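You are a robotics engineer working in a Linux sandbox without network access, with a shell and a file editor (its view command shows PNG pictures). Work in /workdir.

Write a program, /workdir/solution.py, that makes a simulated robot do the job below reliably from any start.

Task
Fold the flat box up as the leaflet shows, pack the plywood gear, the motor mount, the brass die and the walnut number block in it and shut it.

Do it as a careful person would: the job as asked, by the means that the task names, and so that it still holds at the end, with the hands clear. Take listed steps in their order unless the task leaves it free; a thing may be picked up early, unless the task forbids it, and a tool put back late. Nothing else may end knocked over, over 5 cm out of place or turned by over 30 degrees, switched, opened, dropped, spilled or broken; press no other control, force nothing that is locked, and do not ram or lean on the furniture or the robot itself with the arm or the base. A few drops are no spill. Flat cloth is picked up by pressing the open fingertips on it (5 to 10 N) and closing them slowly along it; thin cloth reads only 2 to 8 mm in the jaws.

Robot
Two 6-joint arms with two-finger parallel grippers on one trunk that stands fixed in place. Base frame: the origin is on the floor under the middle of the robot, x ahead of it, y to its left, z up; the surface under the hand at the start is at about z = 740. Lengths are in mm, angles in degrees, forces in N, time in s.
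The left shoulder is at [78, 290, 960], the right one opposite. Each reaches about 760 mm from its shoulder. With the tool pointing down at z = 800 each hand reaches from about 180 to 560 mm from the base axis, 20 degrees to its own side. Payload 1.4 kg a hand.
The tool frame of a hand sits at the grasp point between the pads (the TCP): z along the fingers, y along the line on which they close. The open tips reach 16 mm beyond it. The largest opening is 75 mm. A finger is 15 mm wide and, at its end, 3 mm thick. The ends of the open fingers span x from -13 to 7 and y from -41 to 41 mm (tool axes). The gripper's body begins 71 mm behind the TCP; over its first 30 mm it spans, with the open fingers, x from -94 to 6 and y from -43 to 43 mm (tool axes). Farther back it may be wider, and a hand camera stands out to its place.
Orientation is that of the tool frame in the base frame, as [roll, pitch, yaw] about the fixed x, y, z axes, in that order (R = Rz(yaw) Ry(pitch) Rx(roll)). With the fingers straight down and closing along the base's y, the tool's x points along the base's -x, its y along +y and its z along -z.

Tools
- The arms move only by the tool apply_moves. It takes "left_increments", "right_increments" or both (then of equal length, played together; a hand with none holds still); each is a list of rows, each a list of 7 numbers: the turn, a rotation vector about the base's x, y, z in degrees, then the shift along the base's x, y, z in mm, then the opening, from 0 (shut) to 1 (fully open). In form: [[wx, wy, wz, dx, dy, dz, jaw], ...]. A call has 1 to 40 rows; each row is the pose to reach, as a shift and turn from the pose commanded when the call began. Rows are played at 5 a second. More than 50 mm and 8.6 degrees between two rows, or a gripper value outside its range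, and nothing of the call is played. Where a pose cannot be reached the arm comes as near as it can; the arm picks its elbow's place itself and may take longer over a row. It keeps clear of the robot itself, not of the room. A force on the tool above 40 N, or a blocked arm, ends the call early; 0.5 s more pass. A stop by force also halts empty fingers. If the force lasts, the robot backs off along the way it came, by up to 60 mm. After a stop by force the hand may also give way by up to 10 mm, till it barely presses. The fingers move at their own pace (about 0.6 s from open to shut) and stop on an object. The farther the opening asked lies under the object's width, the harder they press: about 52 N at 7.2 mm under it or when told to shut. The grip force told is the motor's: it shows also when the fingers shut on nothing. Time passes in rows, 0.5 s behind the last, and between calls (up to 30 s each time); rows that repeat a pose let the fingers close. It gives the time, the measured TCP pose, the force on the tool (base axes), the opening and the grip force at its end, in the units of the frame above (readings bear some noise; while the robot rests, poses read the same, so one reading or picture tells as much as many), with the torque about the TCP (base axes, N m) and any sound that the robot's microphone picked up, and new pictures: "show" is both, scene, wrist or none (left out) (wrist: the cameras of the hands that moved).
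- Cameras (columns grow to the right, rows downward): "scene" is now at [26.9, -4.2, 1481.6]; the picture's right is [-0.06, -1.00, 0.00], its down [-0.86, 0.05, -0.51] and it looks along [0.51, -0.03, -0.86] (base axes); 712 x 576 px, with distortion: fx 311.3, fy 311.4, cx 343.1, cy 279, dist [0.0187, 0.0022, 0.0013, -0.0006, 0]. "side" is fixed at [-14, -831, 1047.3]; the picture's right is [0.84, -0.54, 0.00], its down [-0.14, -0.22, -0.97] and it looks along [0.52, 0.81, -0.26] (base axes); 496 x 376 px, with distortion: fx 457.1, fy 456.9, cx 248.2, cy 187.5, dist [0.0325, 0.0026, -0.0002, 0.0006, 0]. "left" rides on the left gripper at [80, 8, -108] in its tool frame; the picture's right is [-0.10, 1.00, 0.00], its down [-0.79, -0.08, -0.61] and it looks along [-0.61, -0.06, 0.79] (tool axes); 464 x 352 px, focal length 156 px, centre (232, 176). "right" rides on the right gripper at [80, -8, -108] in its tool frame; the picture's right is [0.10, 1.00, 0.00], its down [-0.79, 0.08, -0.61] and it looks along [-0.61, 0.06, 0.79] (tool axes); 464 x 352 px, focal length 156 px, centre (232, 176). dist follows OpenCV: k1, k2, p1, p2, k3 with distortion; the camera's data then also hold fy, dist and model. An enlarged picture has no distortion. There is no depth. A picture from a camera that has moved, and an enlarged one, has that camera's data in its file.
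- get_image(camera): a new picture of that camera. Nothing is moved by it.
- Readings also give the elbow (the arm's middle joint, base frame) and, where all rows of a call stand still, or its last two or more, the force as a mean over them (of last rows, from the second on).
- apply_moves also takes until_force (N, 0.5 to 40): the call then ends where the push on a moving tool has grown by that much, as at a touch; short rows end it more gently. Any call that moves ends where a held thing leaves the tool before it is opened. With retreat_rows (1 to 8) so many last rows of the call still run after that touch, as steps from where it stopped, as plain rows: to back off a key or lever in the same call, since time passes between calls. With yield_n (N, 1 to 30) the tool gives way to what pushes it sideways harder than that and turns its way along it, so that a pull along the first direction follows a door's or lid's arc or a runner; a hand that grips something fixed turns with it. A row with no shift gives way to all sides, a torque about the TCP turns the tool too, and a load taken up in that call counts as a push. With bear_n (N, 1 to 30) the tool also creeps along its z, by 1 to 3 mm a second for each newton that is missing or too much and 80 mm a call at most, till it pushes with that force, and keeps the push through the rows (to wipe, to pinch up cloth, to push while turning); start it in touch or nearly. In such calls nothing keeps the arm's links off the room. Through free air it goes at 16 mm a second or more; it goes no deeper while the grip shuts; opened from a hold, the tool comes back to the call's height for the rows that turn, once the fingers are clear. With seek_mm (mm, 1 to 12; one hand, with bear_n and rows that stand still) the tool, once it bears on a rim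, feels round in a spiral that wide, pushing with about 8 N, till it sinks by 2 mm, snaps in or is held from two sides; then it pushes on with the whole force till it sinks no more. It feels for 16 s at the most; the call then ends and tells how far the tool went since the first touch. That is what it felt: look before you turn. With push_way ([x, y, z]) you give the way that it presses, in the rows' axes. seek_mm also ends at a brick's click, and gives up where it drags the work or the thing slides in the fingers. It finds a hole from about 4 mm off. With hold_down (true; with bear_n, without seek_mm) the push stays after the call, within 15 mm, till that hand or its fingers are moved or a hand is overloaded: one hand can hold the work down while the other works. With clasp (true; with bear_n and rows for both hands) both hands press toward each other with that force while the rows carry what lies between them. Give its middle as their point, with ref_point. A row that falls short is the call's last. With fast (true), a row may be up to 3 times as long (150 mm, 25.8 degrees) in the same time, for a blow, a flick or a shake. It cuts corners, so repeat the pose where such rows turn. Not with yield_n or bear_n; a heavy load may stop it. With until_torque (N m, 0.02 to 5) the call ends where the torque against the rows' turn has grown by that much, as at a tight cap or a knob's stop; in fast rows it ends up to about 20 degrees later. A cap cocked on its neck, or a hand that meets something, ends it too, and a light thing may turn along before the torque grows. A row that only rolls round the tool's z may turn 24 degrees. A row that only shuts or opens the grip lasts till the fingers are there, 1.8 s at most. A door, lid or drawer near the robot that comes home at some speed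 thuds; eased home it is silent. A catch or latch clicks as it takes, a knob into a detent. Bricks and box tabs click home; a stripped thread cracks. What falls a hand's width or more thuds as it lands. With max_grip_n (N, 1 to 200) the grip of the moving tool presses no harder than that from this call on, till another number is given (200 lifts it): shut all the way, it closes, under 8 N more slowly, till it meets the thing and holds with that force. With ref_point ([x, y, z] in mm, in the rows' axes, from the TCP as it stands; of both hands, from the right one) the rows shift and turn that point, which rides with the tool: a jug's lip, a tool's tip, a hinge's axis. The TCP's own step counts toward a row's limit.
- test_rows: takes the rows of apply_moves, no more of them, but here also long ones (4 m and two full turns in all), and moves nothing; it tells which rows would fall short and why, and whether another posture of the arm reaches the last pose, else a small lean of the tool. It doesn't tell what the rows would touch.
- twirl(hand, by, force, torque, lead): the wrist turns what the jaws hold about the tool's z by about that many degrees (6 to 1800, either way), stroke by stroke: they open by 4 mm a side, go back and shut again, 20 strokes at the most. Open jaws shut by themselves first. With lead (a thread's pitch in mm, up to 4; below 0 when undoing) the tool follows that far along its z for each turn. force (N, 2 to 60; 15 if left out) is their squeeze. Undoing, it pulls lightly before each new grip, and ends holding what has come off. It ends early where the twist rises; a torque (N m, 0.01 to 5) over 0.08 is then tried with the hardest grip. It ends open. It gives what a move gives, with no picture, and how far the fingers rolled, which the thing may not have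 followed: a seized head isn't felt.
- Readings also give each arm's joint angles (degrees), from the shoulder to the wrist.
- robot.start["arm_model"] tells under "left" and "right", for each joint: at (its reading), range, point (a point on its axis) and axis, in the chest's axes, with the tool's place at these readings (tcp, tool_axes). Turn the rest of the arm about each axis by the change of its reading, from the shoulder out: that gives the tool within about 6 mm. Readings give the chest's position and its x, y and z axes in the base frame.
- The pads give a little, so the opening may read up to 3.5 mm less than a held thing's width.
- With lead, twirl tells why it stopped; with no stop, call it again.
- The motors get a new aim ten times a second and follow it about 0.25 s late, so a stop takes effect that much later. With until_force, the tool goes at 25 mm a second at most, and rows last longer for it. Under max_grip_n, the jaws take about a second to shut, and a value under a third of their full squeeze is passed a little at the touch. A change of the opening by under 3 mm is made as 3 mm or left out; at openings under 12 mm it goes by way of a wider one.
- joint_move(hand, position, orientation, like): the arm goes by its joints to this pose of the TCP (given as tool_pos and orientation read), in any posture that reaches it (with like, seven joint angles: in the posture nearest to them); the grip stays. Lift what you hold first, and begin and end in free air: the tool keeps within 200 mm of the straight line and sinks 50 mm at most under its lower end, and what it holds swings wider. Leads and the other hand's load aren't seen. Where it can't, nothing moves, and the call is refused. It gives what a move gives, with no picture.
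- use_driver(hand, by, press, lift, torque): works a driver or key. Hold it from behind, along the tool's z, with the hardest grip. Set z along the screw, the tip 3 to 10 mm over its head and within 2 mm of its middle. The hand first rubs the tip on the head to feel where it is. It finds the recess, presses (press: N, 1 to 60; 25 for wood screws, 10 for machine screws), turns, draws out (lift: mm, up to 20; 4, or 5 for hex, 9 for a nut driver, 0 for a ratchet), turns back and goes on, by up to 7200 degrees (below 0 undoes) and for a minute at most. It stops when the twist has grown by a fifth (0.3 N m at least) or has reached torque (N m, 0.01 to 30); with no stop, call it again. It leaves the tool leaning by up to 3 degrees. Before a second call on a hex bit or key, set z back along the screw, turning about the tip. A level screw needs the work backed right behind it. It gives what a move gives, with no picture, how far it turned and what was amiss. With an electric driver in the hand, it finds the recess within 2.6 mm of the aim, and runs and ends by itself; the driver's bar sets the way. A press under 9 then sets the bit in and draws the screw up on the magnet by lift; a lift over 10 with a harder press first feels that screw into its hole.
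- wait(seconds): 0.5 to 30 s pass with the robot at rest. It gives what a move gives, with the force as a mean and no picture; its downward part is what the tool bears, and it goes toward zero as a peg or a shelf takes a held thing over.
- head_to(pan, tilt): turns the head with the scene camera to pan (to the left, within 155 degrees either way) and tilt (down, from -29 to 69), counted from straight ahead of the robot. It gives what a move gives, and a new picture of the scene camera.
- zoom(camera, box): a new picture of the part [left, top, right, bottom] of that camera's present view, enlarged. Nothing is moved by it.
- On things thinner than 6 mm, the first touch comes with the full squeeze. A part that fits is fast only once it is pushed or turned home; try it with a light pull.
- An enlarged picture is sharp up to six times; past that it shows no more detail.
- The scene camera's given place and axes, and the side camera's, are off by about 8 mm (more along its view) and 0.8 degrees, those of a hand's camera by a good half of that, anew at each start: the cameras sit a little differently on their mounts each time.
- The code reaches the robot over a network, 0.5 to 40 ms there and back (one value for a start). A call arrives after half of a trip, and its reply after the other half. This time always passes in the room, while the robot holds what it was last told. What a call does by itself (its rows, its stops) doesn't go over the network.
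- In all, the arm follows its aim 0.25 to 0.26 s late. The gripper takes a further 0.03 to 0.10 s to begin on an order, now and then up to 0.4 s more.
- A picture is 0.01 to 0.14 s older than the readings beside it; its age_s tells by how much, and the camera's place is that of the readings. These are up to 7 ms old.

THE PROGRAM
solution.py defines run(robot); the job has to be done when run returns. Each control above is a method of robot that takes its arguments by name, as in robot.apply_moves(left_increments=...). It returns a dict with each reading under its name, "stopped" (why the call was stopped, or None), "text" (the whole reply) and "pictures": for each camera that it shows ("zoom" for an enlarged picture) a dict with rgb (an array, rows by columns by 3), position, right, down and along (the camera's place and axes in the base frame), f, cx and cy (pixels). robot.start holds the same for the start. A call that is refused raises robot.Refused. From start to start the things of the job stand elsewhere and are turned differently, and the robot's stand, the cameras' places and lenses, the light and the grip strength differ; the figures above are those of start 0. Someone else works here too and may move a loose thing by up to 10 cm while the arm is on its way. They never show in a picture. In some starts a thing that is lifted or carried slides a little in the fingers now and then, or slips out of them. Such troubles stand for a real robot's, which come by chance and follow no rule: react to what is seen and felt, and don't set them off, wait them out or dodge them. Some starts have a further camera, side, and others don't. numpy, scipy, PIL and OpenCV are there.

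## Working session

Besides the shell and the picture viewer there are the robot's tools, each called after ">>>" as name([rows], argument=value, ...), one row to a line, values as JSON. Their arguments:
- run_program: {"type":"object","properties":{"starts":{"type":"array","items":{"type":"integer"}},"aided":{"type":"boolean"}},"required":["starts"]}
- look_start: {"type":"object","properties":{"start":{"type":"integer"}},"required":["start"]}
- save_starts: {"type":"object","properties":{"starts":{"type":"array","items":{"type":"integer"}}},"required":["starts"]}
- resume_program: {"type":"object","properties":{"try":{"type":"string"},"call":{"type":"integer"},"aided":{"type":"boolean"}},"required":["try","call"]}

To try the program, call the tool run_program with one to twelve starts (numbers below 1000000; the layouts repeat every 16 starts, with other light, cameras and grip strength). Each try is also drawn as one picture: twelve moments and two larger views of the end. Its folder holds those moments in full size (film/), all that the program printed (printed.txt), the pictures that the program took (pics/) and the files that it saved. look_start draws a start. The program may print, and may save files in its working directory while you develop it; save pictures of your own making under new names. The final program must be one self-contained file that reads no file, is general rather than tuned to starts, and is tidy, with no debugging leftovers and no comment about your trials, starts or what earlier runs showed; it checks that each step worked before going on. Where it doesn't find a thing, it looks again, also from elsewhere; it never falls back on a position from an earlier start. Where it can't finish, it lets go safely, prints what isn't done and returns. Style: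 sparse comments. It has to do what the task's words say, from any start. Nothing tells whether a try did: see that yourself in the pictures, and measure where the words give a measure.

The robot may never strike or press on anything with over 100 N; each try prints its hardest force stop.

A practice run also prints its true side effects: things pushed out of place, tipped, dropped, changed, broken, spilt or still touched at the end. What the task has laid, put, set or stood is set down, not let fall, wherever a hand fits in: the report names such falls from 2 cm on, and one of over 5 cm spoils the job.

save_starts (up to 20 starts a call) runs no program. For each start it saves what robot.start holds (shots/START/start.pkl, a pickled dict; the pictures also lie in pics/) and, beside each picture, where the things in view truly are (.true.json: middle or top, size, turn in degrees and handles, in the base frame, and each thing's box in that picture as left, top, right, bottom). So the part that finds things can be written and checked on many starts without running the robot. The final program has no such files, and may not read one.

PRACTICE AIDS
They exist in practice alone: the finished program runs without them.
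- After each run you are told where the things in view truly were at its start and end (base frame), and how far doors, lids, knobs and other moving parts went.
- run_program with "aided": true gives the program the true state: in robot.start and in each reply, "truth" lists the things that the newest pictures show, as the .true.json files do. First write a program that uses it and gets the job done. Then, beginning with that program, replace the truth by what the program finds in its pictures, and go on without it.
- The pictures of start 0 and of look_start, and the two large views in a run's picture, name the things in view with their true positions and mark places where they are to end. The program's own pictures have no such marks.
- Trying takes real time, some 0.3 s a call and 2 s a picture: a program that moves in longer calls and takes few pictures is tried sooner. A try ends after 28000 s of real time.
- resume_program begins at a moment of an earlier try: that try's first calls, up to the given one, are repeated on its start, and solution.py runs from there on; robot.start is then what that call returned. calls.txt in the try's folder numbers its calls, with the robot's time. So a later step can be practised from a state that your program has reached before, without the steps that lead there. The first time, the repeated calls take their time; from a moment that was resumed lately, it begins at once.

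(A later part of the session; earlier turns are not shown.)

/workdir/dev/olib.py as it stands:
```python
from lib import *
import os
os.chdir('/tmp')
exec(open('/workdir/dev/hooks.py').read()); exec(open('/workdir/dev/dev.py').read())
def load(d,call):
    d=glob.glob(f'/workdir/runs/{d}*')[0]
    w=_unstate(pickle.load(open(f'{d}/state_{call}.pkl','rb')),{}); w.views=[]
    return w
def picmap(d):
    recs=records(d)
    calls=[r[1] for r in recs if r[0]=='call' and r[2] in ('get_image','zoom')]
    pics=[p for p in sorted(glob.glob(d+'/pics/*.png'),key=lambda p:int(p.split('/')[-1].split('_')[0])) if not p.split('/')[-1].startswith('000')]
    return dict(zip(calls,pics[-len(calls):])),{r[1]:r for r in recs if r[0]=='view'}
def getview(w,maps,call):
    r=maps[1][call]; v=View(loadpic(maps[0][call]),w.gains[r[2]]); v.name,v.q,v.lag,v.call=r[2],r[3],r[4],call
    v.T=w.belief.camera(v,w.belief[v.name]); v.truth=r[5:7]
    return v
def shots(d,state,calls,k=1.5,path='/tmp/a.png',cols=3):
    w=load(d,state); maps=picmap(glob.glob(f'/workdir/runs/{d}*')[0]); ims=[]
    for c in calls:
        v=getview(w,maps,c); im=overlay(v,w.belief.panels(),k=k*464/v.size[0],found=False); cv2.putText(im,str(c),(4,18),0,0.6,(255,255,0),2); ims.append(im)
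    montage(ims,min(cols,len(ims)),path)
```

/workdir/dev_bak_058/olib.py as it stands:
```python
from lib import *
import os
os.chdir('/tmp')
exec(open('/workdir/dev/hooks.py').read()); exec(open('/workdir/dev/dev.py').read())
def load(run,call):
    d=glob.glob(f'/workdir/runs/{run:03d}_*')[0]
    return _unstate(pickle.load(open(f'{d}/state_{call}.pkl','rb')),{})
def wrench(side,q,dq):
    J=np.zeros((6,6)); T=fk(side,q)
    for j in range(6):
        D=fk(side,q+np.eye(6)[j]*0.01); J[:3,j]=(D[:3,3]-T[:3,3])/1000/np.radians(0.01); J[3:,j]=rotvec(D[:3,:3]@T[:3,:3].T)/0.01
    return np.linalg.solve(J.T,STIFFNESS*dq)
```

View /workdir/runs/079_start74/film.png

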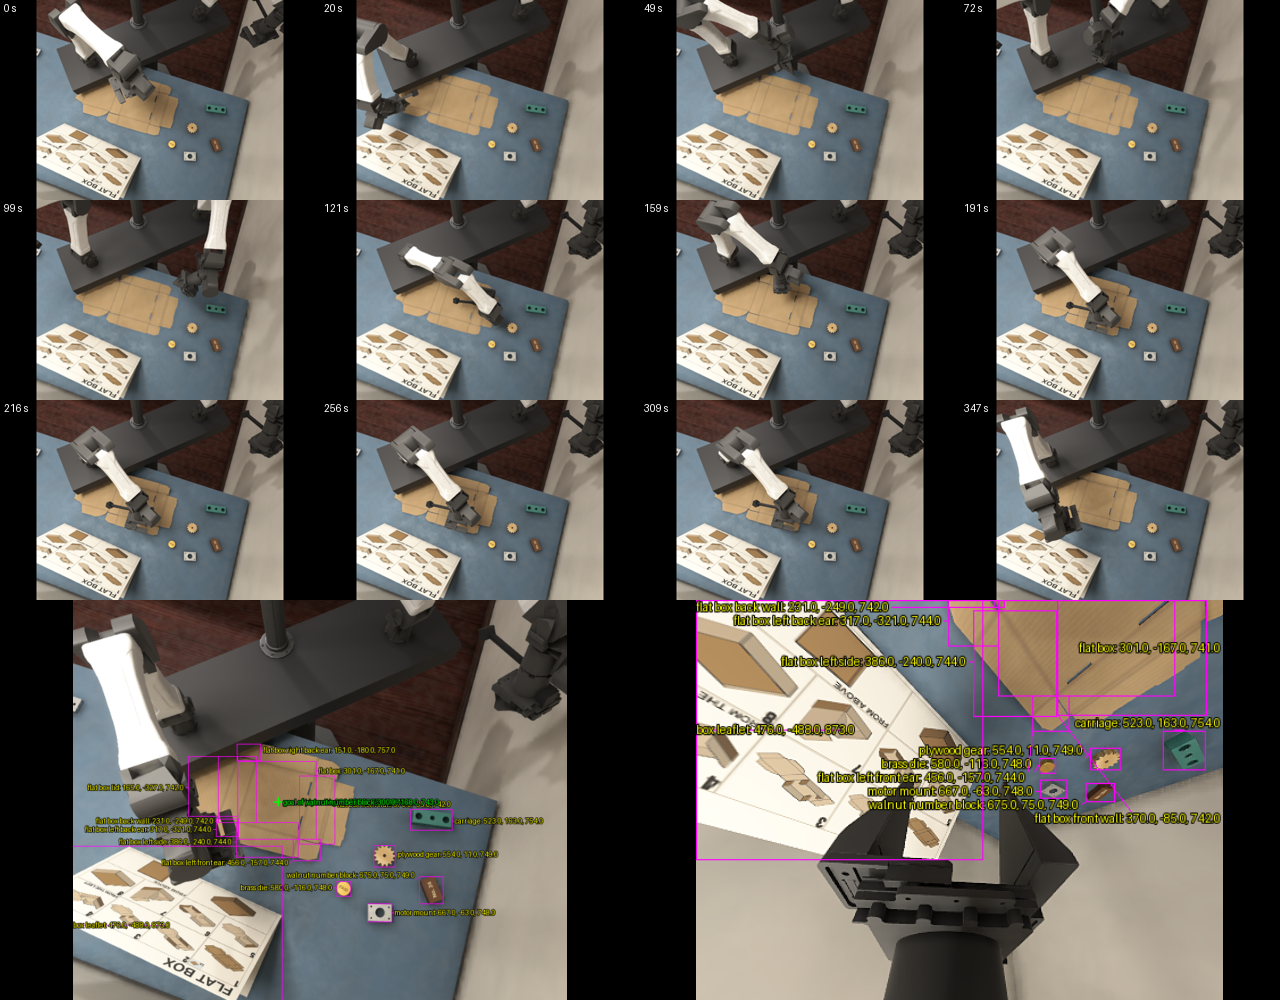

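```bash
cd /workdir/dev; cat strokes.py
```

```text
FLAP_LENGTH = {'side+': 50.5, 'side-': 50.5, 'wing+': 42.6, 'wing-': 42.6, 'flap': 42.3, 'top': 56.5}
FLAP_SPOTS = {name: np.linspace(middle - half, middle + half, 5) for name, middle, half in (
    ('side+', 0, 55), ('side-', 0, 55), ('wing+', -224, 26), ('wing-', 224, 26), ('flap', 0, 50), ('top', 0, 44), ('back', 0, 36))}
FLAP_SPOTS['front'] = vec(-56, -49, -42, 42, 49, 56)


def crease_frame(angles, name):
    """In the box's frame: x along the crease, y outward over the flat panel, z up from its parent."""
    return panel_poses(np.eye(4), angles)[PANELS[name][0]] @ CREASE_FRAMES[name]


def sprung(angle):
    """Where a crease comes to rest after being bent that far."""
    return max(0.55 * (angle - 9), 0)


def rim(name, angle):
    return (rx(angle) @ vec(0, FLAP_LENGTH[name], -CARD / 2))[1:] - (0, CARD / 2)


def fork_stroke(angles, name, rows, changes, touched):
    """The jaws work across a crease. Rows: the inner fingertip's place and height, the hand's inward roll,
    the opening and the downward push."""
    inner, z, roll, opening, press = np.array(rows, float).T[:5]
    along, flip, pitch = np.array([(along, flip, pitch) for along in FLAP_SPOTS[name] for flip in (0, 180)
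                                   for pitch in (-24, -12, 0, 12, 24)], float).T[..., None]
    R = turns(0, roll) @ turns(1, pitch) @ turns(2, flip) @ DOWN
    zero = np.zeros(R.shape[:2])
    pin = np.stack([along + zero, inner + zero, CARD / 2 + z + 2.5 * np.maximum(np.sin(np.radians(roll)), 0) + zero], -1)
    middle = np.stack([zero, opening / 2 + zero, 5.5 * np.abs(np.sin(np.radians(pitch))) + zero], -1)
    T = crease_frame(angles, name) @ tip_poses(R, pin + (turns(0, roll) @ middle[..., None])[..., 0])
    cost = np.abs(pitch[:, 0]) / 3 + np.abs(along[:, 0] - FLAP_SPOTS[name].mean()) / 40
    return Stroke(T, opening, shapes_of(angles, changes), press, touched, cost)


def flap_stroke(angles, name, rows):
    """A fork stroke whose rows end with the flap's angle."""
    return fork_stroke(angles, name, rows, [{name: row[-1]} for row in rows], (name, PANELS[name][0], 'inner'))


def landing(pin, wide, roll, press, angle, high):
    return ([(pin, z, roll, wide, 0, angle) for z in (max(high + 20, 42), 7, 3, 0)]
            + [(pin, 0, roll, wide, press * k, angle) for k in (0.5, 1)])


def prise_stroke(angles, name, most=46):
    """One finger pins the card at the crease, the other grips the flap's edge, and the hand rolls it up."""
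    start = angles[name]
    edge = rim(name, start)
    if name == 'top':
        angles = {**angles, 'front_ear+': 110, 'front_ear-': 110}  # they give way to the finger's back
    wide = min(edge[0] + 26, 75)
    rows = landing(edge[0] + (4 if name == 'top' else 8) - wide, wide, -3, 18, start, edge[1])
    for roll in np.r_[-3.2, -3.2, -1.5, -1.5, np.linspace(2, most, int(most / 6.5) + 1), [most] * 4]:
        rows.append((-10, 0, roll, edge[0] + 9, 18, start + 1.11 * (roll + 3.2)))
    rest = sprung(rows[-1][-1])
    loose = min(FLAP_LENGTH[name] + 28, 75)
    rows += [(-10, 0, most, loose - 6, 14, rest), (-10, 0, most - 6, loose, 6, rest), (-11, 8, most - 12, loose, 0, rest),
             (-11, 26, most / 2, loose, 0, rest), (-11, rim(name, rest)[1] + 26, most / 3, loose, 0, rest)]
    return flap_stroke(angles, name, rows)


def bend_stroke(angles, name, most=34):
    """The jaws close on a raised flap and bend it inward as far as it goes."""
    start = angles[name]
    edge = rim(name, start)
    rows = landing(-20, edge[0] + 27, -3, 16, start, edge[1])
    for angle in np.linspace(start, 90 + most, 11):
        roll = np.interp(angle, (start + 15, 90 + most), (-3, most))
        rows.append((-18, 0, roll, (rx(-roll) @ vec(0, *(rim(name, angle) + (18, 0))))[1] - 2, 16, angle))
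    rows += [(-11, 0, most, 9, 8, angle), (-3.5, 0, most, 0, 5, angle), (-3.5, 0, most, 0, 5, angle)]
    rows += [(-3.5, 0, most * 0.75, 22, 8, 105), (-5, 0, most * 0.4, 30, 6, 85), (-12, 8, 6, 34, 0, 85), (-15, 68, 6, 34, 0, 85)]
    return flap_stroke(angles, name, rows)


def overbend_stroke(angles, name, most, last=150):
    """Where the hand can't roll far: one finger pins the card well inside, and the other's tip presses a steep flap over."""
    start = angles[name]
    edge = rim(name, start)
    pin = max(edge[0] - 68, -48)
    rows = landing(pin, 75, -2, 20, start, edge[1])
    for angle in np.linspace(start, last, 11):
        roll = np.interp(angle, (start, max(start + 20, 110)), (-2, most))
        to_edge = (rx(-roll) @ vec(0, *(rim(name, angle) - (pin, 0))))[1]
        to_face = (CARD - pin * np.sin(np.radians(angle))) / np.sin(np.radians(angle - roll))
        rows.append((pin, 0, roll, max(to_edge, to_face) - np.interp(angle, (110, 150), (2, 5)), 20, angle))
    rows += [rows[-1], (pin, 0, most * 0.75, 55, 10, 100), (pin, 0, most * 0.3, 72, 6, 85), (pin, 8, 4, 72, 0, 85), (pin, 68, 4, 72, 0, 85)]
    return flap_stroke(angles, name, rows)


def carry_stroke(angles, name, roll):
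    """The jaws take a standing wall; the four middle rows ride with the box."""
    start, held = angles[name], 90 + roll
    y, z = 24 * np.cos(np.radians(held)), 24 * np.sin(np.radians(held))
    top = rim(name, start)[0]
    wide = abs(top - y) + 36
    apart = (min(y, top) - 18, wide)
    rows = [(apart[0], 74, roll, wide, 0, start), (apart[0], z - wide / 2 * np.sin(np.radians(roll)), roll, wide, 0, start)]
    rows += [(y, z, roll, 0, 0, held)] * 5
    return flap_stroke(angles, name, rows + rows[1::-1])


def slide_stroke(angles, press=12):
    """The open fingertips press on the base and draw the box along; the four middle rows ride with it."""
    rng, count = np.random.default_rng(2), 600
    pitch, spots = rng.uniform(-35, 35, count), rng.uniform(-50, 50, (count, 2))
    R = turns(2, rng.uniform(0, 360, count)) @ turns(1, pitch) @ DOWN
    T = tip_poses(R, np.c_[spots, CARD / 2 + 5.5 * np.abs(np.sin(np.radians(pitch)))])
    T = np.stack([hover(T, 80), lifted(T, 6 * UP)] + [T] * 5 + [lifted(T, 6 * UP), hover(T, 80)], 1)
    return Stroke(T, 70, shapes_of(angles, [{}]), [0, 0] + [press] * 5 + [0, 0], ('base',), np.abs(pitch) / 8 + np.hypot(*spots.T) / 40)


def behind_wall(front, fold, distance):
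    """A fingertip behind the rolled wall, this far along it from its foot, with the other finger backing the front wall.
    Gives that fingertip's place and height, the hand's roll, the opening, the front wall's angle and the fold."""
    slopes = front + vec(0, rolled(front, fold)['top'], fold)
    lengths = np.clip(distance - vec(0, 51, 58), 0, (51, 7, 99))
    slope = slopes[lengths > 0][-1]
    y, z = lengths @ turns(0, slopes)[:, 1:, 1] - np.interp(slope, (90, 130), (4, 1.4)) * rx(slope)[1:, 2]
    backing = np.interp(fold, (90, 125), (37, 43))
    across = 1.4 + backing * np.cos(np.radians(front)) + np.interp(fold, (150, 180), (3, 0)) - y
    roll = np.clip(-np.degrees(np.arctan2(z - backing, across)), -50, 2) if distance > 51 else -50
    opening = max(across / np.cos(np.radians(roll)), min(z - backing, 41) / 0.77) * (distance > 51)
    return y, z - CARD / 2, roll, opening, front, fold


def roll_rows(front, fold):
    """The shut fingers get under the raised edge, lift it till the front wall stays off the table, and then raise that.
    One climbs over its top and folds the rest over the ears, with the front wall let back a little lest it jam between
    the sides. The jaws pinch the two walls, and they open wide to leave them."""
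    edge, least = max(behind_wall(front, fold, 107)[0], 55), max(fold, 40)
    rows = [(edge + y, z, -50, 0, front, fold) for y, z in ((30, 75), (12, 22), (5, 3))]
    if front < 14:
        rows += [(y, z, -50, 0, max(front, angle), least) for y, z, angle in (
            (min(edge, 80), 3, 0), (65, 4, 2), (62, 16, 14), (56, 27, 26), (47, 38, 40), (58, 19, 18), (60, 4, 14))]
    rows += [(y, 3, -50, 0, max(front, 14), least) for y in (52, 43)]
    rows += [(*behind_wall(angle, least, 40)[:4], max(front, angle), least) for angle in (26, 42, 58, 74, 88)]
    rows += [behind_wall(88, least, distance) for distance in (50, 60, 73, 86)]
    rows += [behind_wall(np.interp(angle, (60, 95, 125, 180), (88, 83, 83, 90)), angle, np.interp(angle, (130, 180), (90, 93)))
             for angle in (56, 72, 88, 104, 120, 135, 150, 165, 180) if angle > min(least, 140)]
    y, z, roll, opening = rows[-1][:4]
    return rows + [(y + (opening - 75) / 2, height, roll, 75, 90, 180) for height in (z + 3, 72)]


def roll_strokes(angles):
    """One hand rolls the wall while the other pins the base; that one then presses on the wall's top."""
    rows = roll_rows(angles['front'], angles['top'] + angles['inner'])
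    changes = [rolled(*row[4:]) for row in rows]
    work = fork_stroke(angles, 'front', [(*row[:4], 0) for row in rows], changes, ROLL + FRONT_EARS)
    R = leanings(35, 2500, 3)[0]
    R = R[np.abs(R[:, 1, 1]) > 0.75]
    spots = np.c_[np.full(len(R), 77), np.resize((-68, -62, -54, 54, 62, 68), len(R)), 56 - lowest_tip(R)]
    T = tip_poses(R, spots)
    press = Stroke(np.stack([lifted(T, 25 * UP), T], 1), 0, shapes_of(angles, changes[-1:]), [0, 25], ROLL + FRONT_EARS,
                   15 * (1 + R[:, 2, 2]) + 25 * np.abs(R[:, 0, 2] - 0.2))
    return work, hold_stroke(work, (-50, -40), (-25, 40), press=20), press


def lowest_tip(R):
    return (SHUT_FINGERS[:8] @ np.swapaxes(R, -1, -2))[..., 2].min(1)


def against(panel, name, spot, R, sign):
    """Poses of the shut fingers as they touch a panel with their tips over a spot, pushing along its normal
    times sign; and where on the panel they touch."""
    local = np.swapaxes(panel[..., :3, :3], -1, -2) @ R
    points = SHUT_FINGERS @ np.swapaxes(local, -1, -2)
    low, high = PANEL_BOUNDS[name]
    flat = points[..., :2] + spot[..., None, :]
    depth = np.where(((flat > low[:2] - 1) & (flat < high[:2] + 1)).all(-1), sign * points[..., 2], -9)
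    share = np.exp(depth - depth.max(-1, keepdims=True))
    tip = np.concatenate([np.broadcast_to(spot, depth.shape[:-1] + (2,)), -sign * (depth.max(-1, keepdims=True) + CARD / 2)], -1)
    return panel @ tip_poses(local, tip), (flat * share[..., None]).sum(-2) / share.sum(-1)[..., None]


def sweep_stroke(angles, name, spots, changes, back, badness, follow=(0,), tilt=50, away=None):
    """The shut fingers push a panel from behind through these changes of the angles, and leave it as it springs back."""
    shapes = shapes_of(angles, [changes[0]] * 2 + changes + [back] * 3)
    panel, rng = shapes[name], np.random.default_rng(1)
    R = leanings(tilt, 1000)[0]
    spot, share = np.array(spots, float)[rng.integers(len(spots), size=len(R))], rng.choice(follow, len(R))
    turned = np.cumsum([vec(0, 0, 0)] + [rotvec(b[:3, :3] @ a[:3, :3].T) for a, b in zip(panel, panel[1:])], 0)
    turned -= turned[2:-3].mean(0)
    along = Rotation.from_rotvec(np.radians(share[:, None, None] * turned).reshape(-1, 3)).as_matrix()
    T, touch = against(panel, name, spot[:, None], along.reshape(len(R), -1, 3, 3) @ R[:, None], 1)
    for i, off in ((0, 8), (1, 8), (-2, 6), (-1, 6)):
        T[:, i] = lifted(T[:, i], -off * panel[i, :3, 2])
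    T[:, [0, -1]] = lifted(T[:, [0, -1]], away) if away else hover(T[:, [0, -1]], 90)
    cost = badness(touch[:, 2:-3]) + 6 * (1 + R[:, 2, 2])
    return Stroke(T[cost < 20], 0, shapes, 0, (name,), cost[cost < 20])


def hold_stroke(work, low, high, name='base', press=18):
    """The shut fingers pin a panel that lies on the table, clear of the box all through the work."""
    panel = work.shapes[name][0]
    R = leanings(45, 900, 2)[0]
    T = against(panel, name, np.random.default_rng(3).uniform(low, high, (len(R), 2)), R, -1)[0]
    picks = np.linspace(0, len(work.opening) - 4, 4).astype(int)
    T = np.stack([hover(T, 90), lifted(T, 6 * UP)] + [T] * len(picks), 1)
    shapes = {key: states[np.r_[0, 0, picks]] for key, states in work.shapes.items()}
    return Stroke(T, 0, shapes, [0, 0, 0] + [press] * (len(picks) - 1), (name,), 10 * (1 + R[:, 2, 2]))


def ear_strokes(angles, name, most):
    """An ear is pushed low and far from its crease, or its side wall gives way first."""
    e, s = (1 if 'front' in name else -1), (1 if name[-1] == '+' else -1)
    spots = [(e * u, s * v) for u in (120, 126) for v in (98, 106, 114)]
    steps = np.linspace(angles[name], most, int((most - angles[name]) / 14) + 2)
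    wall = PANELS[name][0]
    upright = np.interp(steps, (0, 70), (angles[wall], min(angles[wall] + 7, 91)))

    def badness(touch):
        lever, height = np.abs(touch[..., 0]) - 78.5, np.abs(touch[..., 1]) - 86.5
        lean = ((0.45 * steps + 5) * np.cos(np.radians(steps)) * height / lever).max(1)
        return np.maximum(lean - 8, 0) ** 2 / 8 + np.maximum(38 - lever.min(1), 0) / 2

    work = sweep_stroke(angles, name, spots, [{name: a, wall: b} for a, b in zip(steps, upright)], {name: sprung(most) + 3}, badness, (0, 0.25, 0.5), 40)
    return work, hold_stroke(work, (-65, -65), (65, 65))


def lift_strokes(angles, last_roll):
    """The jaws take the lid's flap and draw the back wall up by it, far enough for a finger to get underneath."""
    start, most, rows, changes = angles['back'] + angles['lid'], 58 + 0.6 * angles['back'], [], []
    rest = sprung(most) + 6
    for slope, opening, away in [(start, 34, 60), (start, 34, 0), (start, 0, 0), (start, 0, 0)] + [
            (a, 0, 0) for a in (*np.linspace(start, most, 5)[1:], most, rest)] + [(rest, 34, 0), (rest, 34, 45)]:
        roll = np.interp(slope, (start, most), (start + angles['flap'] - 90, last_roll))
        changes.append({'back': 0.9 * slope, 'lid': 0.1 * slope, 'flap': 90 + roll - slope})
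        tip = 51.2 * rx(0.9 * slope)[1:, 1] + 153 * rx(slope)[1:, 1] + rx(roll)[1:, 1:] @ (-opening / 2, 14 + away)
        rows.append((*tip, roll, opening, 0))
    work = fork_stroke(angles, 'back', rows, changes, ('lid', 'flap'))
    return work, hold_stroke(work, (-55, -45), (-10, 45))


def back_strokes(angles):
    changes = [{'back': back, 'lid': lid} for back, lid in np.linspace((angles['back'], angles['lid']), (91, max(angles['lid'], 14)), 7)]
    work = sweep_stroke(angles, 'lid', [(-266, v) for v in (-25, 0, 25)], changes, {'back': 48, 'lid': angles['lid']},
                        lambda touch: np.zeros(len(touch)), (0, 0.25, 0.5), 55, (-40, 0, 0))
    return work, hold_stroke(work, (-15, -45), (35, 45))


def lid_strokes(angles):
    """One hand sweeps the lid over. The other holds the box by its front wall and then tucks the flap in."""
    back, lid, flap = angles['back'], angles['lid'], angles['flap']
    rows = [(back + (91 - back) * k, lid + max(10 - lid, 0) * k, flap, np.interp(k, (0.6, 1), (135, 110)))
            for k in (0, 0, 0, 0.25, 0.5, 0.75, 1)]
    rows += [(91, max(a, lid), flap, 90) for a in (24, 38, 52)] + [(91, 64, flap, 90)] * 3
    rows += [(91, a, tuck, 90) for a, tuck in ((64, 110), (69, 110), (74, 110), (79, 104), (79, 95), (84, 90), (90, 90), (90, 90))]
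    shapes = shapes_of(angles, [dict(zip(('back', 'lid', 'flap'), row)) for row in rows])
    R, rng = leanings(55, 1200)[0], np.random.default_rng(1)
    across = rng.uniform(-30, 30, (len(R), 1))
    spots = lambda u: np.stack(np.broadcast_arrays(u, across), -1)
    T, touch = against(shapes['lid'], 'lid', spots(-132.7 - np.array(rows)[:, 3]), R[:, None], 1)
    T[:, :2] = lifted(T[:, :2], -12 * shapes['lid'][0, :3, 2])
    T[:, 0], T[:, -1] = lifted(T[:, 0], (-35, 0, 10)), lifted(T[:, -1], 50 * UP)
    cost = np.abs(touch[:, 7:, 0] + 222.7).max(1) / 2 + 6 * (1 + R[:, 2, 2]) + np.abs(across[:, 0]) / 15
    sweep = Stroke(T[cost < 12], 0, shapes, 0, ('lid', 'flap'), cost[cost < 12])
    T = tip_poses(R, np.c_[np.full(len(R), 78.5), across, 53 - lowest_tip(R)])[:, None].repeat(len(rows), 1)
    depth = np.array([28, 28, 28, 27, 16])
    T[:, 12:17], touch = against(shapes['flap'][12:17], 'flap', spots(-285.7 - depth), R[:, None], 1)
    T[:, 12] = lifted(T[:, 12], (12, 0, 0))
    for i, base, shift in ((0, 2, (10, 0, 45)), (1, 2, (0, 0, 6)), (11, 2, (22, 0, 14)), (17, 2, (12, 0, 16)), (np.s_[18:], [2], (45, 0, 45))):
        T[:, i] = lifted(T[:, base], shift)
    cost = np.abs(touch[..., 0] + 285.7 + depth).max(1) / 2 + 6 * (1 + R[:, 2, 2]) + np.abs(across[:, 0]) / 15
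    press = np.where(np.abs(np.arange(len(rows)) - 6.5) < 4, 10, 0)
    return sweep, Stroke(T[cost < 12], 0, shapes, press, ('front', 'top', 'inner', 'flap'), cost[cost < 12])
```

```bash
cd /workdir/dev; export OMP_NUM_THREADS=1 OPENBLAS_NUM_THREADS=1; python3 calls.py 079_start74 84 112 | cut -c1-240; cat calls.py; cat lg.py
```

```text
86 joint_move
87 r 8 w75/75 g0 [[-11, -60, 43], [-12, -135, 39]] z [ 0.   0.1 -1. ] F [ 2  1 -1] lag [ 0  2 -1  1 -1  1] 
89 r 8 w75/75 g0 [[-12, -61, -2], [-12, -136, -5]] z [-0.  0. -1.] F [ 0  3 20] lag [ 0 -5 -3  2  1  1] 
90 r 16 w44/46 g0 [[-9, -66, 2], [-10, -97, 34]] z [ 0.  -0.7 -0.7] F [ 0  0 11] lag [ 0 -3 -1 -1  5 -3] 
91 r 9 w74/75 g0 [[-7, -66, 46], [-8, -137, 67]] z [ 0.  -0.3 -1. ] F [ 0  0 -1] lag [ 1  1  1 -2  2  1] 
95 r 4 w74/75 g0 [[-11, -57, 43], [-11, -132, 39]] z [ 0.   0.1 -1. ] F [-4  0  1] lag [ 0 -1  1 -1  1  1] 
97 r 8 w74/75 g0 [[-10, -57, -1], [-10, -131, -6]] z [ 0.   0.1 -1. ] F [ 0  2 21] lag [ 0 -5 -3  3  2  1] 
98 r 16 w45/46 g0 [[-8, -66, 2], [-9, -98, 34]] z [ 0.  -0.7 -0.7] F [ 3  0 10] lag [ 0 -3 -1 -1  5 -3] 
99 r 9 w75/75 g0 [[-7, -66, 46], [-8, -138, 67]] z [ 0.  -0.3 -1. ] F [ 0  0 -2] lag [ 0  1  1 -2  2  1] 
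103 r 4 w75/75 g0 [[-10, -57, 43], [-10, -132, 39]] z [ 0.   0.1 -1. ] F [-3  0  0] lag [ 0 -1  1 -1  1  1] 
105 r 8 w74/75 g0 [[-9, -56, -1], [-9, -131, -6]] z [ 0.   0.1 -1. ] F [ 0  4 22] lag [ 0 -5 -3  2  2  1] 
106 r 16 w46/46 g0 [[-7, -65, 2], [-7, -98, 35]] z [ 0.  -0.7 -0.7] F [ 1  1 12] lag [ 0 -3 -2 -1  5 -3] 
107 r 9 w75/75 g0 [[-6, -65, 48], [-6, -137, 69]] z [ 0.  -0.3 -1. ] F [ 0  1 -3] lag [ 1  1  1 -2  2  1] 
111 r 5 w75/75 g0 [[18, -57, 42], [18, -131, 38]] z [-0.   0.1 -1. ] F [-4  0  1] lag [ 0 -1  1 -1  1  1] 
from olib import *
def show(d,a,b,tipframe=True):
    d=glob.glob(f'/workdir/runs/{d}*')[0]
    states=sorted(int(re.findall(r'(\d+).pkl',f)[0]) for f in glob.glob(d+'/state_*.pkl'))
    w=load(d.split('/')[-1],min([s for s in states if s>=b] or states[-1:]))
    box=None
    for r in records(d):
        if r[0]=='view' and r[1]<=b and r[6] is not None: box=r[6]
        if r[0]!='call' or not a<=r[1]<=b: continue
        _,n,name,k,rep,before=r
        if name!='apply_moves': 
            if name not in('get_image','zoom'): print(n,name)
            continue
        for side in SIGN:
            rows=k.get(side+'_increments')
            if not rows: continue
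            q=np.delete(np.array(rep[side+'_joint angles']),2)
            last=np.array(rows[-1]); C=pose(rot(last[:3])@before[side][:3,:3],before[side][:3,3]+last[3:6])
            lag=q-ik(side,C)[0]
            T=inv(box_pose(*box))@true_tool(side,w.belief[side],q,lag)
            wd=rep[side+'_gripper_width']
            tips=apply(T,[(0,wd/2,16),(0,-wd/2,16)])
            print(n,side[0],len(rows),'w%.0f/%.0f'%(wd,75*last[6]),'g%.0f'%rep[side+'_grip_force'],np.round(tips if wd>3 else tips[0]).astype(int).tolist(),'z',np.round(T[:3,2],2),'F',np.round(rep[side+'_contact_force']).astype(int),'lag',np.round(lag).astype(int),*(['q',np.round(q).astype(int)] if 'q' in sys.argv else []), (rep['stopped'] or '')[:30])
if __name__=='__main__': show(sys.argv[1],int(sys.argv[2]),int(sys.argv[3]))
"""lg.py run_start [from_call [to_call]]: compact log"""
import sys,glob,re
def show(d,a=0,b=9999):
    t=open(glob.glob(f'/workdir/runs/{d}*')[0]+'/log.txt').read(); out=[]; call=0
    for l in t.split('\n'):
        m=re.match(r'\[(\d+) t(\d+) w(\d+)\] (.*)',l)
        if m: call=int(m[1]); l='\n%s t%s %s'%(m[1],m[2],m[4])
        elif l.startswith(('TROUBLE','end','Trace')): l='\n'+l
        else: l=' '+l.strip()
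        if 'SAVED' in l or re.match(r' s\d+$',l) or not a<=call<=b: continue
        l=re.sub(r"[(),']+"," ",l) if l.startswith('\n') else l
        l=re.sub(r"\(the readings.*?\[","[",l).replace('right','R').replace('left','L').replace(' tilt 0','').replace('walnut number ','').replace('plywood ','').replace('motor ','').replace('brass ','').replace('spot ','@').replace('box ','').replace('stopped in row','stop r').replace('the force on the tool passed its limit at','')
        l=re.sub(r' \d+,-?\d+,-?\d+ e-?\d+,-?\d+,-?[0-9.]+ \|','',l); l=re.sub(r'fit refused ','x',l); l=re.sub(r'locate (T|F)\w+ \[.*?\] \[.*?\]',r'loc\1',l); l=re.sub(r", '(follow|play|send|<lambda>|try_go)'",'',l).replace('; the commanded pose is now the measured one','')
        out.append(re.sub(' +',' ',l)[:200])
    print(''.join(out))
if __name__=='__main__': show(sys.argv[1],*map(int,sys.argv[2:]))
```

```bash
cd /workdir/dev; cat motion.py belief.py
```

```text
class Trouble(Exception):
    pass


class Mishap(Trouble):
    """A step went wrong, but can be tried again."""


class Shortfall(Mishap):
    pass


def blend(A, B, t):
    return pose(rot(rotvec(B[:3, :3] @ A[:3, :3].T) * t) @ A[:3, :3], A[:3, 3] * (1 - t) + B[:3, 3] * t)


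def strides(A, B, mm, degrees):
    return max(np.linalg.norm(B[:3, 3] - A[:3, 3]) / mm, np.linalg.norm(rotvec(B[:3, :3] @ A[:3, :3].T)) / degrees)


def line(A, B, mm, degrees, least=1):
    n = int(np.ceil(max(strides(A, B, mm, degrees), least, 1)))
    return [blend(A, B, (i + 1) / n) for i in range(n)]


def measured_pose(reading, side):
    return pose(Rotation.from_euler('xyz', reading[side + '_orientation'], degrees=True).as_matrix(), reading[side + '_tool_pos'])


class Arm:
    """Keeps the commanded pose and learns how far each joint trails it through friction."""
    most_lean, in_step = 7.5, True

    def __init__(self, side, belief, reading):
        self.side, self.belief = side, belief
        self.read(reading)
        self.restart()
        self.command = measured_pose(reading, side)
        self.weights = np.array([np.diag([2.0, 60.0, 4.0])] * 6)
        self.sums = np.array([W @ (band, slope, 0) for W, band, slope in
                              zip(self.weights, (0.3, 1.3, 1.1, 1.1, 0.8, 0.7), (0, 0.12, 0.2, 0, 0, 0))])

    def read(self, reading):
        self.q = np.delete(np.array(reading[self.side + '_joint angles'], float), 2)
        self.width = reading[self.side + '_gripper_width']

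    def restart(self):
        self.aim, self.way, self.jaw = self.q.copy(), np.zeros(6), min(self.width / 75, 1)
        self.push, self.load = np.zeros(3), np.zeros(6)

    def lag(self):
        return self.q - ik(self.side, self.command)[0]

    def features(self, q, way):
        return np.c_[-way, -way * joint_loads(self.side, q), np.ones(6)]

    def expected_lag(self, q, way):
        return (self.features(q, way) * np.linalg.solve(self.weights, self.sums[..., None])[..., 0]).sum(1)

    def learn(self, moved):
        self.in_step &= np.abs((self.lag() - self.expected_lag(self.q, self.way)) * moved).max() < 2.5
        for j, (f, lag) in enumerate(zip(self.features(self.q, self.way), self.lag())):
            if moved[j] and self.in_step:
                self.weights[j] += 4 * np.outer(f, f)
                self.sums[j] += 4 * f * lag

    def tool(self):
        return true_tool(self.side, self.belief[self.side], self.q, self.lag())

    def aimed(self):
        return true_tool(self.side, self.belief[self.side], self.aim, -self.way)

    def joints(self, T, way=np.zeros(6)):
        q = ik(self.side, T)[0]
        for _ in range(3):
            q = ik(self.side, T @ inv(true_tool(self.side, self.belief[self.side], q, -way)) @ fk(self.side, q))[0]
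        return q

    def insist(self, goal, limit, upward=True):
        """Leans harder toward a pose, up to this force. Gives how far the fingertips are from it."""
        give = compliance(self.side, self.aim)[:, :3]
        error = apply(goal, TIP) - apply(self.tool(), TIP)
        if error[2] > 0 and not upward:
            self.load[2] = error[2] = 0
        distance = np.linalg.norm(error) + 1e-6
        softness = 1000 * (give.T * STIFFNESS) @ np.radians(give) + 0.7 * np.eye(3)
        self.load[:3] += np.linalg.solve(softness, error) * max(1 - 1.5 / distance, 0)
        self.load /= max(1, np.linalg.norm(self.load) / limit, np.abs(give @ self.load[:3]).max() / self.most_lean)
        return distance

    def commands(self, path, pushes):
        """For each true pose, what to command so that the tips get there despite friction, and push as asked."""
        commands, self.run = [], np.zeros(6)
        for T, push in zip(path, pushes):
            change = self.joints(T, self.way) - self.aim
            way = np.where(np.abs(change) > 0.08, np.sign(change), self.way)
            self.run = np.where(way == self.way, self.run, 0) + np.abs(change)
            self.way, self.aim, self.push = way, self.joints(T, way), push
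            lean = compliance(self.side, self.aim) @ (self.load + np.r_[push, 0, 0, 0])
            q = self.aim - self.expected_lag(self.aim, way) + lean / max(1, np.abs(lean).max() / self.most_lean)
            q = np.clip(q, Q_LOW + 1.5, Q_HIGH - 1.5)
            q[2] = max(q[2], FORE_BEND + 3)
            commands.append(fk(self.side, q))
        return commands


class Rig:
    """The robot, with poses given and told as they truly are."""
    carried, clicks = None, 0

    def __init__(self, robot):
        self.robot = robot
        self.gains = {name: colour_gains(name, robot.start['pictures'][name]) for name in ('scene', 'left', 'right')}
        self.belief = Belief()
        self.arms = {side: Arm(side, self.belief, robot.start) for side in SIGN}
        self.reply = robot.start

    def view(self, name, picture):
        view = View(picture, self.gains[name])
        view.name = name
        if name in SIGN:
            view.q, view.lag = self.arms[name].q, self.arms[name].lag()
        view.T = self.belief.camera(view, self.belief[name])
        return view

    def picture(self, name):
        return self.view(name, self.robot.get_image(camera=name)['pictures'][name])

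    def zoomed(self, name, box):
        return self.view(name, self.robot.zoom(camera=name, box=[int(b) for b in box])['pictures']['zoom'])

    def play(self, paths, jaws=None, pushes=None, free=False, **options):
        """Runs true tool poses, five a second. A jaw is one opening or one for each pose."""
        count = max(len(path) for path in paths.values())
        padded = lambda items: list(items) + [items[-1]] * (count - len(items))
        steps = {}
        for side, path in paths.items():
            arm = self.arms[side]
            openings = padded(np.atleast_1d((jaws or {}).get(side, arm.jaw)))
            forces = padded(np.atleast_2d((pushes or {}).get(side, np.zeros(3))))
            steps[side] = list(zip(arm.commands(padded(path), forces), openings))
        for _ in range(12):
            steps = self.send(self.short_rows(steps), options)
            if not steps:
                break
        if free:
            for side in paths:
                self.arms[side].learn(self.arms[side].run > 2.5)

    def settle(self, side):
        """Makes the pose that a hand has got to its commanded one."""
        arm = self.arms[side]
        arm.command = measured_pose(self.reply, side)
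        with suppress(self.robot.Refused):
            self.reply = self.robot.joint_move(hand=side, position=self.reply[side + '_tool_pos'], orientation=self.reply[side + '_orientation'])
            arm.in_step = True
        arm.read(self.reply)
        arm.restart()

    def short_rows(self, steps):
        rows = {side: [(self.arms[side].command, None)] for side in steps}
        for step in zip(*steps.values()):
            last = [items[-1][0] for items in rows.values()]
            n = max(1, int(np.ceil(max(strides(A, B, 48, 8.3) for A, (B, _) in zip(last, step)))))
            for items, A, (B, jaw) in zip(rows.values(), last, step):
                items += [(blend(A, B, (k + 1) / n), jaw) for k in range(n)]
        return {side: items[1:] for side, items in rows.items()}

    def send(self, rows, options):
        """Plays as many rows as fit in a call and gives those that are left. Card that yields between the jaws
        is reported as lost; that only interrupts a move, unless a part is being carried."""
        arguments, done = {}, 40
        for side, items in rows.items():
            arm = self.arms[side]
            R, p = arm.command[:3, :3], arm.command[:3, 3]
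            arguments[side + '_increments'] = [np.r_[rotvec(T[:3, :3] @ R.T), T[:3, 3] - p, np.clip(jaw, 0, 1)].tolist() for T, jaw in items[:done]]
            arm.command, arm.jaw = items[:done][-1]
        self.reply = self.robot.apply_moves(**arguments, **options)
        for arm in self.arms.values():
            arm.read(self.reply)
        stop = self.reply['stopped']
        self.clicks += len(re.findall('click', self.reply['text']))
        if not stop and 'out of reach' in self.reply['text']:
            for side in rows:
                self.settle(side)
            raise Shortfall('a pose is out of reach')
        if not stop:
            return {side: items[done:] for side, items in rows.items() if items[done:]}
        wanted = {side: rows.get(side) or [(arm.command, arm.jaw)] for side, arm in self.arms.items()}
        for side, arm in self.arms.items():
            arm.command, arm.in_step = measured_pose(self.reply, side), False
        if self.carried or 'left the tool' not in stop:
            for arm in self.arms.values():
                arm.restart()
            raise Mishap(stop)
        done, count = int(re.search(r'\d+', stop + '1').group()) - 1, max(map(len, wanted.values()))
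        return {side: (items + items[-1:] * count)[min(done, count - 1):count] for side, items in wanted.items()}


OTHER = {'left': 'right', 'right': 'left'}
CAMERA_IN_TOOL = {'left': pose(rz(95.6) @ rx(-37.8), (80, 8, -108)),
                  'right': pose(rz(84.4) @ rx(-37.8), (80, -8, -108))}
# Joint zeros, camera mount, sag per N m, arm mount, play in the gears.
ARM_SPREAD = np.r_[[2.0] * 6, [3.0] * 3, [0.4] * 3, 0.1, 0.15, 0.6, 1.0, [3.0] * 3, [0.5] * 3, [0.12] * 6]
ARM_MEAN = np.r_[np.zeros(12), 0.08, 0.08, 0.7, 1.0, np.zeros(6), [0.08] * 6]


def joint_loads(side, q):
    """Gravity's torque on each joint, roughly, less that of an ordinary posture."""
    shoulder, elbow, pitch, wrist, T = chain(side, q)
    Z = rz(SIGN[side] * q[0])
    across, bend = Z[:, 1], SIGN[side] * (Z @ ry(q[1] + q[2] + q[3]))[:, 0]
    masses = vec(1.2, 1.0, 0.45, 0.4, 0.65) * 0.00981
    centres = np.array([(shoulder + elbow) / 2, (elbow + pitch) / 2, (pitch + wrist) / 2, wrist,
                        wrist + 56 * T[:3, 2]])

    def torque(point, axis, first):
        arm = masses[first:] @ (centres[first:] - point)
        return arm[0] * axis[1] - arm[1] * axis[0]

    return vec(0, torque(shoulder, across, 0) - 8, torque(elbow, across, 1) - 5, torque(pitch, across, 2),
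               torque(wrist, bend, 4), 0)


def true_tool(side, errors, q, lag=np.zeros(6)):
    sag = np.r_[0, errors[12:16], 0] * joint_loads(side, q)
    q = q + errors[:6] + sag + errors[22:28] * np.tanh(3 * lag)
    root = pose(p=arm_root(side))
    return root @ nudge(errors[16:22]) @ inv(root) @ fk(side, q)


class Belief:
    """One Gaussian over the errors of arms and cameras, the box's place and its creases."""
    parts = {'left': slice(0, 28), 'right': slice(28, 56), 'scene': slice(56, 62), 'box': slice(62, 65),
             'creases': slice(65, 65 + len(CREASES))}

    def __init__(self):
        self.guess = {}
        self.x = np.r_[ARM_MEAN, ARM_MEAN, np.zeros(9 + len(CREASES))]
        self.P = np.diag(np.r_[ARM_SPREAD, ARM_SPREAD, 5, 5, 9, 0.7, 0.7, 0.7, 30, 30, 5,
                               np.full(len(CREASES), 0.02)] ** 2)

    def __getitem__(self, name):
        if name in CREASES:
            return self.x[65 + CREASES.index(name)]
        return self.x[self.parts[name]]

    def box(self):
        return box_pose(*self['box'])

    def angles(self):
        least = [-40 if 'ear' in name else -self['back'] if name == 'lid' else 0 for name in CREASES]
        return dict(zip(CREASES, np.maximum(self['creases'], least)))

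    def panels(self):
        return panel_poses(self.box(), self.angles())

    def spread(self, name):
        i = 65 + CREASES.index(name)
        return np.sqrt(self.P[i, i])

    def expect(self, name, angle, spread):
        i = 65 + CREASES.index(name)
        self.x[i] = self.guess[name] = angle
        self.P[i, :] = self.P[:, i] = 0
        self.P[i, i] = spread ** 2

    def vague(self):
        return [name for name in CREASES if self.spread(name) > 4]

    def sure(self):
        """The panels whose place is known."""
        return [name for name in PANELS if not hangs_from(name, self.vague())]

    def put_box(self, place, shift, turn):
        self.x[62:65] = place
        self.P[62:65, :] = self.P[:, 62:65] = 0
        self.loosen(shift, turn)

    def loosen(self, shift, turn):
        self.P[62:65, 62:65] += np.diag(vec(shift, shift, turn) ** 2)

    def camera(self, view, errors):
        if view.name == 'scene':
            return view.told @ nudge(errors)
        return true_tool(view.name, errors, view.q, view.lag) @ CAMERA_IN_TOOL[view.name] @ nudge(errors[6:12])

    def observe(self, view, names, reaches=(10, 6, 4, 3)):
        """Updates the belief with the box's outline in a picture. Gives the count of points that fit."""
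        own = np.arange(len(self.x))[self.parts[view.name]]
        loose = [i for i in range(62, len(self.x)) if self.P[i, i] > 0.05 ** 2]
        n = len(self.x)
        jitter = vec(0.5, 0.5, 0.4, 0.1, 0.1, 0.1) * (0.3 if view.name == 'scene' else 1)
        prior = np.zeros((n + 6, n + 6))
        prior[:n, :n], prior[n:, n:] = np.linalg.inv(self.P), np.diag(jitter ** -2)
        x0 = np.r_[self.x, np.zeros(6)]
        x = x0.copy()
        poses_at = lambda x: panel_poses(box_pose(*x[62:65]), dict(zip(CREASES, x[65:n])))
        for reach in reaches:
            mount = self.camera(view, x[own])
            view.T, poses = mount @ nudge(x[n:]), poses_at(x)
            found = match_rims(view, poses, reach, names)
            e = rim_errors(view, view.T, poses, found)
            J = np.zeros((len(e), n + 6))
            for k, d in enumerate(np.eye(6) * 0.01):
                J[:, n + k] = (rim_errors(view, view.T @ nudge(d), poses, found) - e) / 0.01
            for i, d in zip(own, np.eye(len(own)) * 0.01):
                D = inv(mount) @ self.camera(view, x[own] + d)
                J[:, i] = J[:, n:] @ np.r_[D[:3, 3], np.degrees([D[2, 1], D[0, 2], D[1, 0]])] / 0.01
            for i in loose:
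                J[:, i] = (rim_errors(view, view.T, poses_at(x + np.eye(n + 6)[i] * 0.01), found) - e) / 0.01
            step = np.zeros(n + 6)
            for scale in np.geomspace(reach, max(reach / 3.5, 0.8), 6):
                w = 0.4 / max(reach / 3.5, 0.8) ** 2 / (1 + ((e + J @ step) / scale) ** 2) ** 2
                H = J.T @ (J * w[:, None]) + prior
                step = -np.linalg.solve(H, J.T @ (w * e) + prior @ (x - x0))
            x += step
        view.T, view.found = self.camera(view, x[own]) @ nudge(x[n:]), found
        view.surprise = (x - x0) @ prior @ (x - x0)
        self.x, self.P = x[:n], np.linalg.inv(H)[:n, :n]
        return int((np.abs(e + J @ step) < 1).sum())
```

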